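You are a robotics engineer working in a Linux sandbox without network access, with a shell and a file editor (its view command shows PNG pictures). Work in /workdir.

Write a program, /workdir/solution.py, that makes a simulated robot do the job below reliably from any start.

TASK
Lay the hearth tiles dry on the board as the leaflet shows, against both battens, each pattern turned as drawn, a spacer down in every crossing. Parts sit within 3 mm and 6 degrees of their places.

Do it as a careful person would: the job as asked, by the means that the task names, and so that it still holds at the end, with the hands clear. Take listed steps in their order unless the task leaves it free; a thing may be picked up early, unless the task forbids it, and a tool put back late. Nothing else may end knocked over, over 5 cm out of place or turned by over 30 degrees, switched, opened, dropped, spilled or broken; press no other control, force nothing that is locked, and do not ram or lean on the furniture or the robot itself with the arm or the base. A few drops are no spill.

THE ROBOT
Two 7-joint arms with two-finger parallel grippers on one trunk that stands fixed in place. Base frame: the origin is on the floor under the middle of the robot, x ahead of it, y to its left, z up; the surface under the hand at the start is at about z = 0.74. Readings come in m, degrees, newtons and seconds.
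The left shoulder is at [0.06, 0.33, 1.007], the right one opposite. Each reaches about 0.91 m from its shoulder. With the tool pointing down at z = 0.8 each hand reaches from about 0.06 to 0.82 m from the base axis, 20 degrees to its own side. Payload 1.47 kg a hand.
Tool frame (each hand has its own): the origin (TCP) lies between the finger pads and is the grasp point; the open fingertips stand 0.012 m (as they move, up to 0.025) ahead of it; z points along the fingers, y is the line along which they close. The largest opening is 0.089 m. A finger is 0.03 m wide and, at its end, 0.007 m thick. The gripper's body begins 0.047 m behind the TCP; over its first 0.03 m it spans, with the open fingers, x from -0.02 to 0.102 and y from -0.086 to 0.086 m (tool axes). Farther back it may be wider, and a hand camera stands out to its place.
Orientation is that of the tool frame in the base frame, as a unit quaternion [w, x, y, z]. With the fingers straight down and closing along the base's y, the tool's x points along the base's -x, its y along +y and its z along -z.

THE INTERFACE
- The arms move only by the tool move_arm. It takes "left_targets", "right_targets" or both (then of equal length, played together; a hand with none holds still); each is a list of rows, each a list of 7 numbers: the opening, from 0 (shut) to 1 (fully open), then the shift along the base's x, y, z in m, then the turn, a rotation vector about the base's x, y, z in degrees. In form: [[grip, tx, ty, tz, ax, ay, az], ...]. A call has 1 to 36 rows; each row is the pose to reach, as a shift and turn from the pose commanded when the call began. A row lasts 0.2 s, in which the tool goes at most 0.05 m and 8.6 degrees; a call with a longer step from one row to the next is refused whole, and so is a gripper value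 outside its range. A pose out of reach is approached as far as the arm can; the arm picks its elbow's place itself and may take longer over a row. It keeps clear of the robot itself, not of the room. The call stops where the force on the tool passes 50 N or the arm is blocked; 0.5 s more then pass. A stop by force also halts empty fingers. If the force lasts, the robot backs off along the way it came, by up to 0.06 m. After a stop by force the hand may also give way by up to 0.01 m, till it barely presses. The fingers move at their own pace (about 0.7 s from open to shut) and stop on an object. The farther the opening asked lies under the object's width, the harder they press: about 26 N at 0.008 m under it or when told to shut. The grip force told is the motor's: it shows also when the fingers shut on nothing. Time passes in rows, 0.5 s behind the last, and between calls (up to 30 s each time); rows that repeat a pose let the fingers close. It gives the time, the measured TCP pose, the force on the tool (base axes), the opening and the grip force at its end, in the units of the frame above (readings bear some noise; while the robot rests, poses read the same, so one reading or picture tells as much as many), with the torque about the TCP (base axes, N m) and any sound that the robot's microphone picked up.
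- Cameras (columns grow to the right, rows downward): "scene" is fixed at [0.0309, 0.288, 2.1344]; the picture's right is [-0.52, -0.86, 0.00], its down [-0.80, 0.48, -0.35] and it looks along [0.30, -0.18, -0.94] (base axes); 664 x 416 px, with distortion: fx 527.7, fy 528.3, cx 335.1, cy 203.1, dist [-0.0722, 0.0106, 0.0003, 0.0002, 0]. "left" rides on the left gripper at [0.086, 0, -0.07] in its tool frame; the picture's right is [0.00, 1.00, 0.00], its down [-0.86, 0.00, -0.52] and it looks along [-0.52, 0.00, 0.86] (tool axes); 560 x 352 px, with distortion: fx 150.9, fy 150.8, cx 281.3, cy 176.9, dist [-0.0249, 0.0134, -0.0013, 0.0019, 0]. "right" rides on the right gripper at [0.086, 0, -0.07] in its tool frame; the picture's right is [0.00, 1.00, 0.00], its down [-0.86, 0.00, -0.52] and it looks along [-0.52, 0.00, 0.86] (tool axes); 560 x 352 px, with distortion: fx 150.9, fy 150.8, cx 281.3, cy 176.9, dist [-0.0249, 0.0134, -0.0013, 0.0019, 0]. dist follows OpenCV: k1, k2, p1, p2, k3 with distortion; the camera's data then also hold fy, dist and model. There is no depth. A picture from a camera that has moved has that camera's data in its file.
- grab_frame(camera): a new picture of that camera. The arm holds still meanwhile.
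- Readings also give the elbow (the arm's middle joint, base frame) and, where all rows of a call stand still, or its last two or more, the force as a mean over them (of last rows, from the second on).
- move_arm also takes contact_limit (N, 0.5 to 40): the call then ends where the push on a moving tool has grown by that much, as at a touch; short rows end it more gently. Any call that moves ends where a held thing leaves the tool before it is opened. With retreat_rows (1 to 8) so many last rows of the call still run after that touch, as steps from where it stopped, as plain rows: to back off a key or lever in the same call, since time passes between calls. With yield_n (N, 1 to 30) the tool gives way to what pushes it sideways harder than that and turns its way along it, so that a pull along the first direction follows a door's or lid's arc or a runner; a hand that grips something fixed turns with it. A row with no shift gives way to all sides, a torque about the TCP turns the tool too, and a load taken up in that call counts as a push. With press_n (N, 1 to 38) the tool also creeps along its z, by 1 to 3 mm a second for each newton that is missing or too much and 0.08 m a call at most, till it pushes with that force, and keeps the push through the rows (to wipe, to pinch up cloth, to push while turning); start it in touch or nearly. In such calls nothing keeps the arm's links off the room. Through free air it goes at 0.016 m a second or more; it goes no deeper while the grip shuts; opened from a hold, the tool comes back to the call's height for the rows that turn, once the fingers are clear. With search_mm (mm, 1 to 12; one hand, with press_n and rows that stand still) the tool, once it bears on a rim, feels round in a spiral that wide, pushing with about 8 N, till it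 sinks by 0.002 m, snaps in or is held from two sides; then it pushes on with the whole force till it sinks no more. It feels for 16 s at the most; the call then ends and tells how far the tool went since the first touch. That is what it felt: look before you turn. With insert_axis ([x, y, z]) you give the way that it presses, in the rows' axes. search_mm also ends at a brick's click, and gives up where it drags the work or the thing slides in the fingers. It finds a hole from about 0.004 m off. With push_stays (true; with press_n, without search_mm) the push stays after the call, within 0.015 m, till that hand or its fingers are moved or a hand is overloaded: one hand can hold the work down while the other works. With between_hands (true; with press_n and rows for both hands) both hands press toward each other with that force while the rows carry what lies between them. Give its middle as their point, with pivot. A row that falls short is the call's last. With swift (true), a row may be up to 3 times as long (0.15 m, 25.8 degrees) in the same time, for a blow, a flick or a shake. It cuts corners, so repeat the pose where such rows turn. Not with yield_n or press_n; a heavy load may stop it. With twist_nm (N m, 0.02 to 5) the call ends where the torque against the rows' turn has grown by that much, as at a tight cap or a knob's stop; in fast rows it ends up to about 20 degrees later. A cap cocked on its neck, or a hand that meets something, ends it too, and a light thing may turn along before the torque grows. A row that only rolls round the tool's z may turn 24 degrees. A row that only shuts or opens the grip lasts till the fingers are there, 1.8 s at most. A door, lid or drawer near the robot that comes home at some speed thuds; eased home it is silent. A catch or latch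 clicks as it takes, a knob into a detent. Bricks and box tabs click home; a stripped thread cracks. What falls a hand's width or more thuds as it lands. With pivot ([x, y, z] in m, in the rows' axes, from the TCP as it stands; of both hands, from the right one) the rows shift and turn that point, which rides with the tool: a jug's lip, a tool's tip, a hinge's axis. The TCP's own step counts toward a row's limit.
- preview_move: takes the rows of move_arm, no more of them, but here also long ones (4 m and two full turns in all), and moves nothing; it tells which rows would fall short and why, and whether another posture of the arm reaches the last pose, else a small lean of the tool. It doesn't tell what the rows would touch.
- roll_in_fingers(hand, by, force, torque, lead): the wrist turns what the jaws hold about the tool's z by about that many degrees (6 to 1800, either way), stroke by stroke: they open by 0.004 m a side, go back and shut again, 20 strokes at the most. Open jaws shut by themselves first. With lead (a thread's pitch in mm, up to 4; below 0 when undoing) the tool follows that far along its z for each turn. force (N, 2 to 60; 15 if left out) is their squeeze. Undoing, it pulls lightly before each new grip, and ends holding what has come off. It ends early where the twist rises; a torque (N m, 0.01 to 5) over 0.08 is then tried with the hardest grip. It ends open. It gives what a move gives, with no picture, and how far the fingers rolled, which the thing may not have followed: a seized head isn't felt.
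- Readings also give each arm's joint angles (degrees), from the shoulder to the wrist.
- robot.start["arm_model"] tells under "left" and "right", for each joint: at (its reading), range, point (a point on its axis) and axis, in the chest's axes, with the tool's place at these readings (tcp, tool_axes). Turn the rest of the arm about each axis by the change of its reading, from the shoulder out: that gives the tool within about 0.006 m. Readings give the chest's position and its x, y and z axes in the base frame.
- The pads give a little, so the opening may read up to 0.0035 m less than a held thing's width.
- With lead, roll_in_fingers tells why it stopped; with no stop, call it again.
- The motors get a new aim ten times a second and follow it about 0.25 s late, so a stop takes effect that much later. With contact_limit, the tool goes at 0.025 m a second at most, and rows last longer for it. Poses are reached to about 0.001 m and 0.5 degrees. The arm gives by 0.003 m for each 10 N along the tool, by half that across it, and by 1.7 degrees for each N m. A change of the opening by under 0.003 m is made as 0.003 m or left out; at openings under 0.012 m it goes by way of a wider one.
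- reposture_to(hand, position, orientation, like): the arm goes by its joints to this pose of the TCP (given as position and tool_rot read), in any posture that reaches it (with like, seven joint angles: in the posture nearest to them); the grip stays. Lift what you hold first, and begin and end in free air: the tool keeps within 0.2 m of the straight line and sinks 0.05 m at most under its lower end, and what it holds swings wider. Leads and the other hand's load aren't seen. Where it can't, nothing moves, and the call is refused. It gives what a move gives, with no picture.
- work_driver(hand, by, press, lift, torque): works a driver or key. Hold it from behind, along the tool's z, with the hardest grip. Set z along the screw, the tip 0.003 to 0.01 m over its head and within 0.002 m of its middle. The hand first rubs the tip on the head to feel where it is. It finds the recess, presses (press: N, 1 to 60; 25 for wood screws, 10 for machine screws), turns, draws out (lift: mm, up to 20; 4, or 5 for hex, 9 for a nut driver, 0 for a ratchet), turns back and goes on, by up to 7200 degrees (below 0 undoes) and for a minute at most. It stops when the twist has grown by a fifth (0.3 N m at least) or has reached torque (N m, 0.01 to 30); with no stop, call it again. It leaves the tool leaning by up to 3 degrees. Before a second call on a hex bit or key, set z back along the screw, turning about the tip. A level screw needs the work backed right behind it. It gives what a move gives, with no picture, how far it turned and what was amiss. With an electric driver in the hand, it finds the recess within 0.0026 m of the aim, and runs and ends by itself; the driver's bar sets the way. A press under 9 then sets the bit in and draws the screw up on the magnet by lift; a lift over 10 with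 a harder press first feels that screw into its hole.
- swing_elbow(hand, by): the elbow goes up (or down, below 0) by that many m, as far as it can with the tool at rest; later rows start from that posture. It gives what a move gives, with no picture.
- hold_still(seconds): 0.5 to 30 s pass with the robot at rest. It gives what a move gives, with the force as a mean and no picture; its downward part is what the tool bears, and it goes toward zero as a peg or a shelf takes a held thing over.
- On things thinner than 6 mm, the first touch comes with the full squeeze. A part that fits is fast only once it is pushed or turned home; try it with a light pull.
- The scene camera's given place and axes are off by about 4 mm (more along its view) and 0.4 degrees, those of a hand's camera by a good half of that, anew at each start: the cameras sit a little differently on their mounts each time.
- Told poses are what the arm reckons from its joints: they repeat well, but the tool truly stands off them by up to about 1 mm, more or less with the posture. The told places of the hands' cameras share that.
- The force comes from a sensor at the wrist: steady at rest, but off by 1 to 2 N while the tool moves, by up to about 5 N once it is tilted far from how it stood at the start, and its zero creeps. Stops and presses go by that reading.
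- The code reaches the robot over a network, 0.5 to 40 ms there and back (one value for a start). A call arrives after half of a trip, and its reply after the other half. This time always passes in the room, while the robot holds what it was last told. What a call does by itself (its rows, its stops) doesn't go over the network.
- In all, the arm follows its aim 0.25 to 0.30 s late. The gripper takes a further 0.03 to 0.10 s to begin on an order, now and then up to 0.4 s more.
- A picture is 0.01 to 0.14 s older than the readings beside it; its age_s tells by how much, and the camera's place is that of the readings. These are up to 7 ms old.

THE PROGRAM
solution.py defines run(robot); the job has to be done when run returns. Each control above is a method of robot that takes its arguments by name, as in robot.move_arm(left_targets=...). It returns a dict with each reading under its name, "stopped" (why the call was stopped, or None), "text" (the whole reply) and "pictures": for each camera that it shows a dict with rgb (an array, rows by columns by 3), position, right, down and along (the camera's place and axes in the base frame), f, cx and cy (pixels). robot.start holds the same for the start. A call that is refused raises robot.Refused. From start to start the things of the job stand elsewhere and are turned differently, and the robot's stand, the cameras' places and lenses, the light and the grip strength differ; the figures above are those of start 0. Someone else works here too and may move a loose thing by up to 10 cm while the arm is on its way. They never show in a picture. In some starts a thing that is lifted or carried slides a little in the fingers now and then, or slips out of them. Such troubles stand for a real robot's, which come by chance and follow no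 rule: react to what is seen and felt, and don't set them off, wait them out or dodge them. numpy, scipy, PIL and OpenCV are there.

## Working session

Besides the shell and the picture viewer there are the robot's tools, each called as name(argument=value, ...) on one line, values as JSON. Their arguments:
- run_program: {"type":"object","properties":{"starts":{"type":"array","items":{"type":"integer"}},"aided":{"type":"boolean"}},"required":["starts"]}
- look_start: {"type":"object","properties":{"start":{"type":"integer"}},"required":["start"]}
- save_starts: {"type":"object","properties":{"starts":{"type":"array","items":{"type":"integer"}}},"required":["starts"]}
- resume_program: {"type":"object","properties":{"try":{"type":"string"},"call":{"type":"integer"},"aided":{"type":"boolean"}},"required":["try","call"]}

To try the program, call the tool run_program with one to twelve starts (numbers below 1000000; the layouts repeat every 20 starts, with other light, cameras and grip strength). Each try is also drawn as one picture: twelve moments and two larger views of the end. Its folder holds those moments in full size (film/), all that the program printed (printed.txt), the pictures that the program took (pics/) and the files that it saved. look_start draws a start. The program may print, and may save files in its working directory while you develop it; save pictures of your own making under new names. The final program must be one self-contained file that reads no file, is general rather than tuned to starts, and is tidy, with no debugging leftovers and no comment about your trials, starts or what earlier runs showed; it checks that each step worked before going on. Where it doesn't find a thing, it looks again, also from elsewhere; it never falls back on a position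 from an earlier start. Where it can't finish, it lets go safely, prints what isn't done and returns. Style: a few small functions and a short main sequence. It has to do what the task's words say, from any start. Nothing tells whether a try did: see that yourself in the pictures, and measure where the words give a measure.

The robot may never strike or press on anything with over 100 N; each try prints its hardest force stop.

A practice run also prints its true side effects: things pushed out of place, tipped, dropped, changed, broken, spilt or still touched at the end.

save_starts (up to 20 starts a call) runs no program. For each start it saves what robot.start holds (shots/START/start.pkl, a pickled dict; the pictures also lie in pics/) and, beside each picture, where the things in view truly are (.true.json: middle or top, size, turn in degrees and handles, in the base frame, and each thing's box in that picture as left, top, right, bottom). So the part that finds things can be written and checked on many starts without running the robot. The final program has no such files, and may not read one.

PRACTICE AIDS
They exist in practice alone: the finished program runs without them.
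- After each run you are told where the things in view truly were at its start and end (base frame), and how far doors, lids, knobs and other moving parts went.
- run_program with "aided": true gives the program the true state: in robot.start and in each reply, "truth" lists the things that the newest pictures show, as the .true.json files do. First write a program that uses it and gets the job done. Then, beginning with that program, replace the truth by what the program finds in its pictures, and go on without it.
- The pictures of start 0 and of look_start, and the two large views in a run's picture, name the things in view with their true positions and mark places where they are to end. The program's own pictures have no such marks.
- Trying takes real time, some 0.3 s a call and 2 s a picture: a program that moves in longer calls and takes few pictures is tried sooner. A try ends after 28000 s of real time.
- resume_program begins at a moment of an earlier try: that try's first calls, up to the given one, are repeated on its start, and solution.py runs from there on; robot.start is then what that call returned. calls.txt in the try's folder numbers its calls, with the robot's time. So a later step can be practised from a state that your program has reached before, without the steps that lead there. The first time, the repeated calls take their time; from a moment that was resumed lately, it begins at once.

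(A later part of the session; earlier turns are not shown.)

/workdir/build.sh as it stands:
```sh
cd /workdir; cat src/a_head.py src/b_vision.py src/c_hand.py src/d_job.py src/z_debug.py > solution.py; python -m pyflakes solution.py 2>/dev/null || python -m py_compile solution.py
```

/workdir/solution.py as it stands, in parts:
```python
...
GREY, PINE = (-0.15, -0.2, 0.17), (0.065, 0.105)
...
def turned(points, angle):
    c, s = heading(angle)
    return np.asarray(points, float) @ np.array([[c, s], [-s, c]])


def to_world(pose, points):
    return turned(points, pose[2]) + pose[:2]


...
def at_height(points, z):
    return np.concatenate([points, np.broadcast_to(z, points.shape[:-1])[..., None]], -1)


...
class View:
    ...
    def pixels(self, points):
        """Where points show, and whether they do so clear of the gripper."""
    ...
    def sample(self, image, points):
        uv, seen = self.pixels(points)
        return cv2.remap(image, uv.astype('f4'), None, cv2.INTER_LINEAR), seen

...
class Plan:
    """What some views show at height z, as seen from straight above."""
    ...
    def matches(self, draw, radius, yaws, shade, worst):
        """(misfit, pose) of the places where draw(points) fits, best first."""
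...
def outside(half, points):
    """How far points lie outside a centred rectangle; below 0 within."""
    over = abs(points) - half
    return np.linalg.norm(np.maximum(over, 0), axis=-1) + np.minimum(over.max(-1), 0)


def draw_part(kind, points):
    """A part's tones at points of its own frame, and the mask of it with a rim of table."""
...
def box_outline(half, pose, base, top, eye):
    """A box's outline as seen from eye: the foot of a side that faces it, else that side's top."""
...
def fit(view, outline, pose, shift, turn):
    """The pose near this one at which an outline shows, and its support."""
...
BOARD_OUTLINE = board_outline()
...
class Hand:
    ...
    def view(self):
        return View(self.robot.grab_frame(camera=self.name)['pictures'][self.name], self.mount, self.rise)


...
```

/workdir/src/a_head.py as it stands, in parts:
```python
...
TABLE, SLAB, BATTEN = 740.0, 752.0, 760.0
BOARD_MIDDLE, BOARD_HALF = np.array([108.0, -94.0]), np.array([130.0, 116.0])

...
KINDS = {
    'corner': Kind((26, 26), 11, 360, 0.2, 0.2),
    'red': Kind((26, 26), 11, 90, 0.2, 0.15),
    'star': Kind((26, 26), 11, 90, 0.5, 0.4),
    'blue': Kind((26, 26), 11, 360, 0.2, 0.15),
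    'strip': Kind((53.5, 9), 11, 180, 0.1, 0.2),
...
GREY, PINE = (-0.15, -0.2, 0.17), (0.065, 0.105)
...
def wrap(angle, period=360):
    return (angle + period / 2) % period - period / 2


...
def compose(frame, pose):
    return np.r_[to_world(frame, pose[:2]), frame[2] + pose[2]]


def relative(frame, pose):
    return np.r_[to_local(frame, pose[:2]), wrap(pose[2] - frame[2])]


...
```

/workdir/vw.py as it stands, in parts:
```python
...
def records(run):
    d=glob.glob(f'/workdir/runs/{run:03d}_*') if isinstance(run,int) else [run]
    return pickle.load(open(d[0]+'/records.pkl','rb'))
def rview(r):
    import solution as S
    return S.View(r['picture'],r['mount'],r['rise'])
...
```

View /workdir/view/a.png

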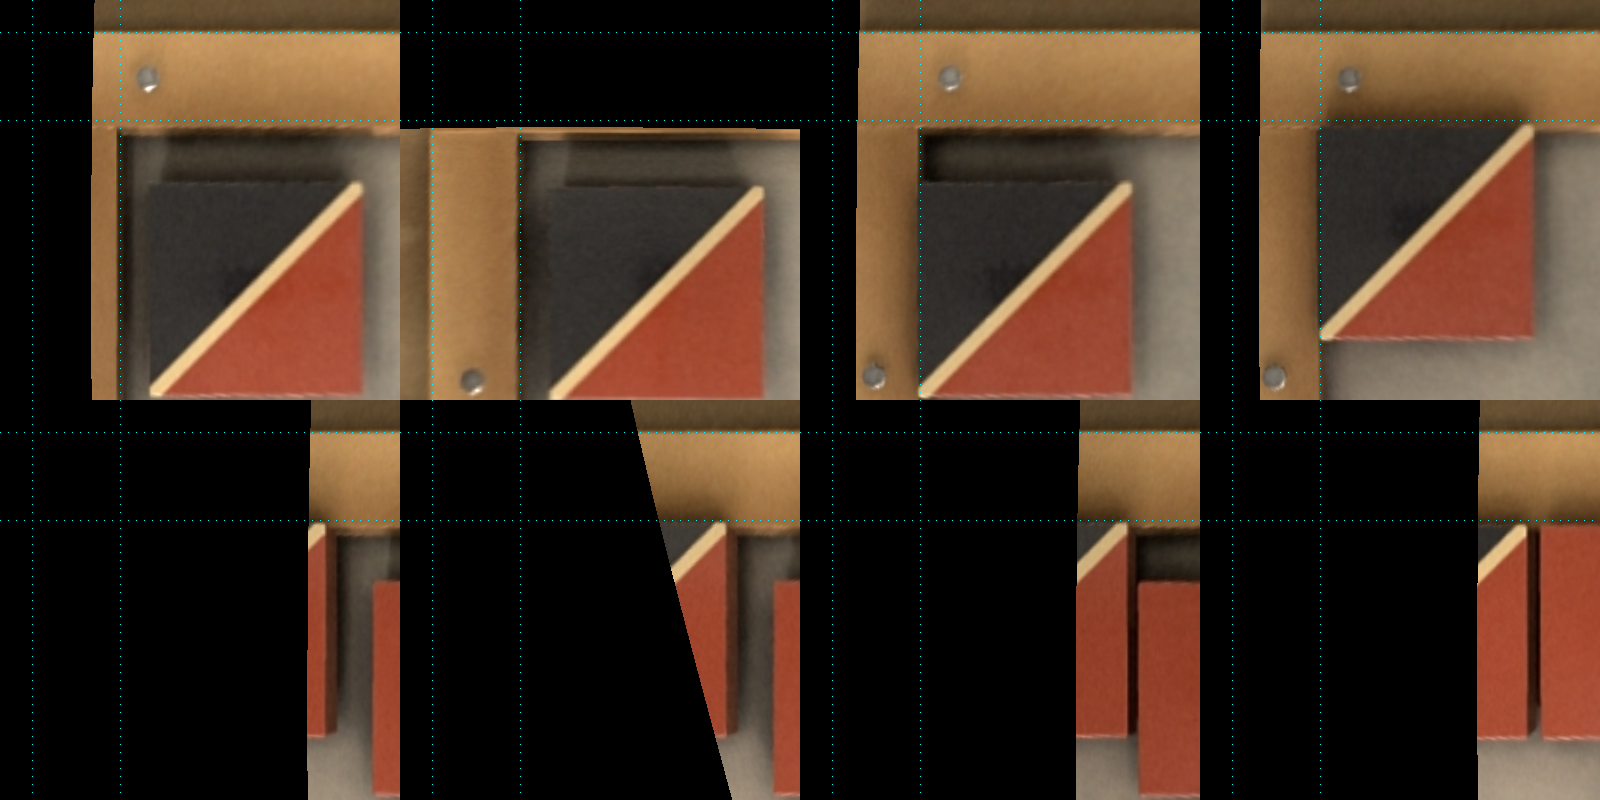

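```bash
cd /workdir && sed -i 's/np.array(\[108.0, -94.0\])/np.array([108.0, -92.0])/' src/a_head.py && sh build.sh && cat > t3.py <<'EOF'
from vw import *
from solution import *
import sys, time
def draw2(kind, points, rim, ground):
    tones,mask=draw_part(kind,points)
    gap=outside(KINDS[kind].half,points)
    tones[gap<=0]-=ground
    return tones, gap<rim
def tr(r,pose):
    best=min((t for t in r['truth'] if 'tile' in t['name'] and 'board' not in t['name']),key=lambda t:np.linalg.norm(np.array(t['centre'][:2])*1000-pose[:2]))
    return np.r_[np.array(best['centre'][:2])*1000,best['yaw']]
R=records(13)
for r in R:
    if r['label'] not in('landed','after') or r['kind']=='spacer': continue
    v=rview(r); b=compose(r['board'],np.array([0,-2,0.])); kind=r['kind']
    pose=compose(r['board'],r['pose'])
    T=tr(r,pose)
    out=[]
    for rim,ground in ((3,GREY),(7,GREY)):
        t=time.time()
        plan=Plan([v],pose[:2]-65,pose[:2]+65,763,1.0); plan.tones-=np.array(ground,'f4')
        ms=plan.matches(lambda p:draw2(kind,p,rim,ground),45,pose[2]+np.arange(-15,16,3),KINDS[kind].shade,0.6)
        ms=[m for m in ms if np.linalg.norm(m[1][:2]-pose[:2])<25]
        p=ms[0][1]
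        d=p-T; d[2]=wrap(d[2],90)
        out+=[np.array([m[0] for m in ms[:2]]),d]
    for reach in ((1.5,2),):
        p,ag=fit(v,box_outline(KINDS[kind].half,p,SLAB,SLAB+11,v.eye),p,*reach)
    d=p-T; d[2]=wrap(d[2],90)
    print(r['label'][:3],kind,*out,'|',d,round(ag,2),relative(b,p)-r['place'])
print(time.time()-t)
EOF
python t3.py
```

```text
lan corner [0.04] [-0.48 -0.09  0.16] [0.06] [-0.48 -0.09  0.16] | [-0.31  0.14  0.57] 0.75 [  7.77 -13.83   0.41]
aft corner [0.08] [-0.13  0.17  0.07] [0.13] [-0.13  0.17  0.07] | [-0.16  1.03  0.89] 0.82 [ 0.14 -0.03  0.82]
lan red [0.02 0.15] [-0.01  0.7   0.14] [0.03 0.19] [-0.01  0.7   0.14] | [ 0.1   0.24 -0.16] 0.93 [  8.46 -13.89  89.7 ]
aft red [0.06 0.08] [0.08 0.93 0.14] [0.1  0.13] [0.08 0.93 0.14] | [-0.41  0.58 -0.03] 0.96 [ 0.34  0.51 -0.17]
lan red [0.03] [-0.73  0.16  0.34] [0.05] [0.27 0.16 0.34] | [-0.29 -0.3   0.13] 0.93 [ 16.47  -5.56 179.8 ]
aft red [0.06 0.06] [0.39 0.53 0.2 ] [0.1  0.11] [0.39 0.53 0.2 ] | [-0.29 -0.27  0.52] 0.82 [-0.2   0.32  0.31]
lan corner [0.05] [-0.23  0.32  0.24] [0.1] [-0.23  0.32  0.24] | [-0.03 -0.02 -0.52] 0.93 [17.34 -5.8  -0.75]
aft corner [0.09] [-0.32 -0.02  0.21] [0.17 0.26] [-0.32 -0.02  0.21] | [-0.43 -0.39 -0.05] 0.89 [ 0.36 -0.11 -0.27]
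lan star [0.16] [-0.55 -0.04  0.19] [0.26] [-0.55 -0.04  0.19] | [-0.25 -0.18 -0.  ] 1.0 [  8.14 -13.7   89.81]
aft star [0.22] [-0.91 -0.19  0.2 ] [0.33] [-0.91 -0.19  0.2 ] | [-1.23  0.13  0.28] 1.0 [-0.32  1.68  0.08]
lan blue [0.04] [-0.65 -0.23  0.34] [0.05] [-0.65 -0.23  0.34] | [ 0.18 -0.19 -0.06] 1.0 [15.97 -5.17 -0.4 ]
aft blue [0.08] [0.12 0.04 0.22] [0.14] [0.12 0.04 0.22] | [ 1.56 -0.25  0.2 ] 0.96 [ 0.3   3.44 -0.03]
lan blue [0.04] [-0.34  0.72  0.14] [0.04] [-0.34  0.72  0.14] | [-0.01  0.67  0.23] 1.0 [   8.06  -12.67 -359.91]
aft blue [0.09] [-0.04 -0.11  0.13] [0.17] [-1.04 -0.11 -2.87] | [ 0.21  0.09 -0.21] 0.96 [ 0.8   2.25 -0.34]
lan star [0.16] [ 0.07 -0.54  1.15] [0.25] [-0.93 -0.54  1.15] | [-0.36 -0.42 -0.  ] 1.0 [ 16.83  -8.45 178.84]
aft star [0.24] [-0.57 -0.2   0.39] [0.35] [-0.57 -0.2   0.39] | [-0.46 -0.13  0.46] 1.0 [-0.07  2.11  0.07]
0.12665033340454102
```

```bash
cd /workdir && cat > t4.py <<'EOF'
from vw import *
from solution import *
def steps(view, board, outline):
    pts,n=to_world(board,outline[:,:2]),turned(outline[:,3:],board[2])
    g=at_height(pts[:,None]+n[:,None]*np.array([-4,4.])[:,None],outline[:,2,None])
    tones,seen=view.sample(view.tones,g)
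    want=np.where(outline[:,2:3]>SLAB,PINE,GREY[:2])
    st=((tones[:,0,:2]-tones[:,1,:2])*want).sum(1)/(want**2).sum(1)
    uv=view.pixels(g)[0]; px=np.linalg.norm(uv[:,0]-uv[:,1],axis=1)
    ok=seen.all(1)&(px>3)
    return [np.median(st[m]) if m.sum()>3 else np.nan for nn in ((0,-1),(1,0),(0,1),(-1,0)) for m in [ok&(outline[:,3:]@nn>.5)]]
R=records(13)
for r in R[:48]:
    if r['label'] in('inspect',): continue
    v=rview(r); b=compose(r['board'],np.array([0,-2,0.]))
    print(r['label'][:4],r['kind'][:4],np.array(steps(v,b,BOARD_OUTLINE)), [round(np.nanmin(steps(v,compose(b,np.array([*d,0.])),BOARD_OUTLINE)),2) for d in ((8,0),(-8,0),(0,8),(0,-8),(25,0),(0,25))])
EOF
python t4.py 2>&1 | sed 's/np.float64//g' | cut -c1-130
```

```text
held corn [0.51  nan 0.39 1.95] [(0.02), (-1.14), (-0.06), (-0.01), (-1.26), (0.0)]
land corn [0.61  nan 0.4   nan] [(0.39), (0.4), (-0.04), (-0.01), (-2.77), (0.0)]
befo corn [ nan 1.16  nan 0.64] [(0.02), (-0.09), (0.63), (0.64), (-2.77), (0.01)]
befo corn [0.63  nan 0.37  nan] [(0.38), (0.37), (-0.02), (0.01), (-2.33), (0.01)]
afte corn [0.59  nan 0.39  nan] [(0.39), (0.4), (0.01), (-0.0), (-2.51), (0.01)]
held red [0.5   nan 0.48 0.76] [(0.0), (0.46), (-0.1), (0.01), (-2.45), (0.01)]
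land red [0.68  nan 0.49  nan] [(0.49), (0.48), (0.0), (-0.01), (0.48), (-0.0)]
befo red [0.72 1.1  0.48  nan] [(0.28), (-0.0), (0.01), (0.01), (-0.06), (0.02)]
befo red [0.62  nan 0.48  nan] [(0.5), (0.49), (0.0), (-0.01), (0.45), (-0.01)]
afte red [0.6   nan 0.47  nan] [(0.47), (0.47), (0.01), (0.0), (0.58), (-0.0)]
held red [ nan 1.12  nan 0.66] [(0.03), (-0.11), (0.65), (0.6), (0.04), (0.6)]
land red [0.59 1.03 0.69  nan] [(0.05), (0.01), (0.01), (0.03), (0.12), (0.0)]
befo red [0.59 1.03 0.64  nan] [(0.03), (0.01), (0.01), (0.03), (0.1), (0.03)]
befo red [0.61 0.94 0.71  nan] [(0.22), (0.01), (0.0), (-0.0), (-0.01), (0.01)]
afte red [0.6  0.83 0.78  nan] [(0.38), (0.01), (0.0), (0.04), (-0.09), (0.0)]
held corn [ nan  nan 1.93 0.47] [(0.14), (0.03), (-1.27), (0.14), (0.13), (-0.28)]
land corn [ nan 1.08  nan 0.59] [(-0.0), (-0.02), (0.61), (0.56), (0.01), (0.03)]
befo corn [ nan 0.9  0.65  nan] [(0.08), (0.01), (0.05), (0.12), (-0.04), (0.03)]
befo corn [0.63 0.96 0.78  nan] [(0.05), (-0.0), (-0.0), (-0.01), (-0.0), (-0.06)]
afte corn [0.64 0.93 0.91  nan] [(0.08), (0.0), (0.01), (0.05), (0.0), (0.02)]
held star [0.73  nan 0.43 2.23] [(0.07), (-1.37), (-0.06), (0.01), (-1.82), (-0.07)]
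land star [0.76  nan 0.5   nan] [(0.5), (0.5), (-0.02), (-0.06), (-2.38), (-0.01)]
befo star [0.98 1.09  nan 0.7 ] [(0.03), (-0.03), (0.02), (-0.08), (-2.37), (-0.0)]
befo star [0.75  nan 0.4   nan] [(0.4), (0.41), (-0.06), (-0.06), (-2.17), (0.0)]
afte star [0.67  nan 0.4   nan] [(0.39), (0.4), (-0.01), (-0.02), (-2.29), (-0.0)]
held blue [ nan 0.98 0.59 0.68] [(0.01), (-0.05), (0.67), (0.27), (-0.22), (0.65)]
land blue [ nan 1.09  nan 0.63] [(-0.01), (-0.0), (0.04), (0.62), (-2.37), (0.01)]
befo blue [ nan 1.1  0.63 0.79] [(0.03), (-0.02), (-0.06), (0.17), (-0.33), (0.13)]
befo blue [0.71  nan 0.63  nan] [(0.63), (0.62), (-0.11), (-0.04), (0.6), (-0.01)]
afte blue [0.68  nan 0.6   nan] [(0.6), (0.61), (-0.14), (-0.02), (0.63), (0.0)]
held blue [0.86 1.08 0.72  nan] [(0.03), (-0.02), (-0.0), (-0.06), (0.63), (0.0)]
land blue [0.75  nan 0.52  nan] [(0.51), (0.53), (-0.06), (-0.04), (0.47), (-0.01)]
befo blue [ nan 1.13 0.68 0.82] [(0.0), (-0.04), (0.82), (0.25), (-0.23), (0.71)]
befo blue [0.82  nan 0.76  nan] [(0.74), (0.74), (-0.0), (-0.04), (0.72), (-0.0)]
afte blue [0.8   nan 0.67  nan] [(0.67), (0.01), (-0.1), (-0.04), (0.68), (0.01)]
held star [ nan 0.89 0.68 0.44] [(0.03), (-0.07), (0.45), (0.16), (-0.01), (0.42)]
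land star [1.07 0.84  nan 0.46] [(-0.02), (-0.01), (0.02), (-0.18), (-0.0), (0.0)]
befo star [ nan 0.94 0.31 0.86] [(0.07), (-0.04), (0.13), (0.38), (-0.13), (0.05)]
befo star [0.86 0.98 1.1   nan] [(0.05), (-0.01), (-0.15), (-0.09), (-0.01), (-0.01)]
afte star [0.85 1.   1.06  nan] [(0.05), (-0.01), (-0.05), (-0.03), (-0.0), (0.01)]
```

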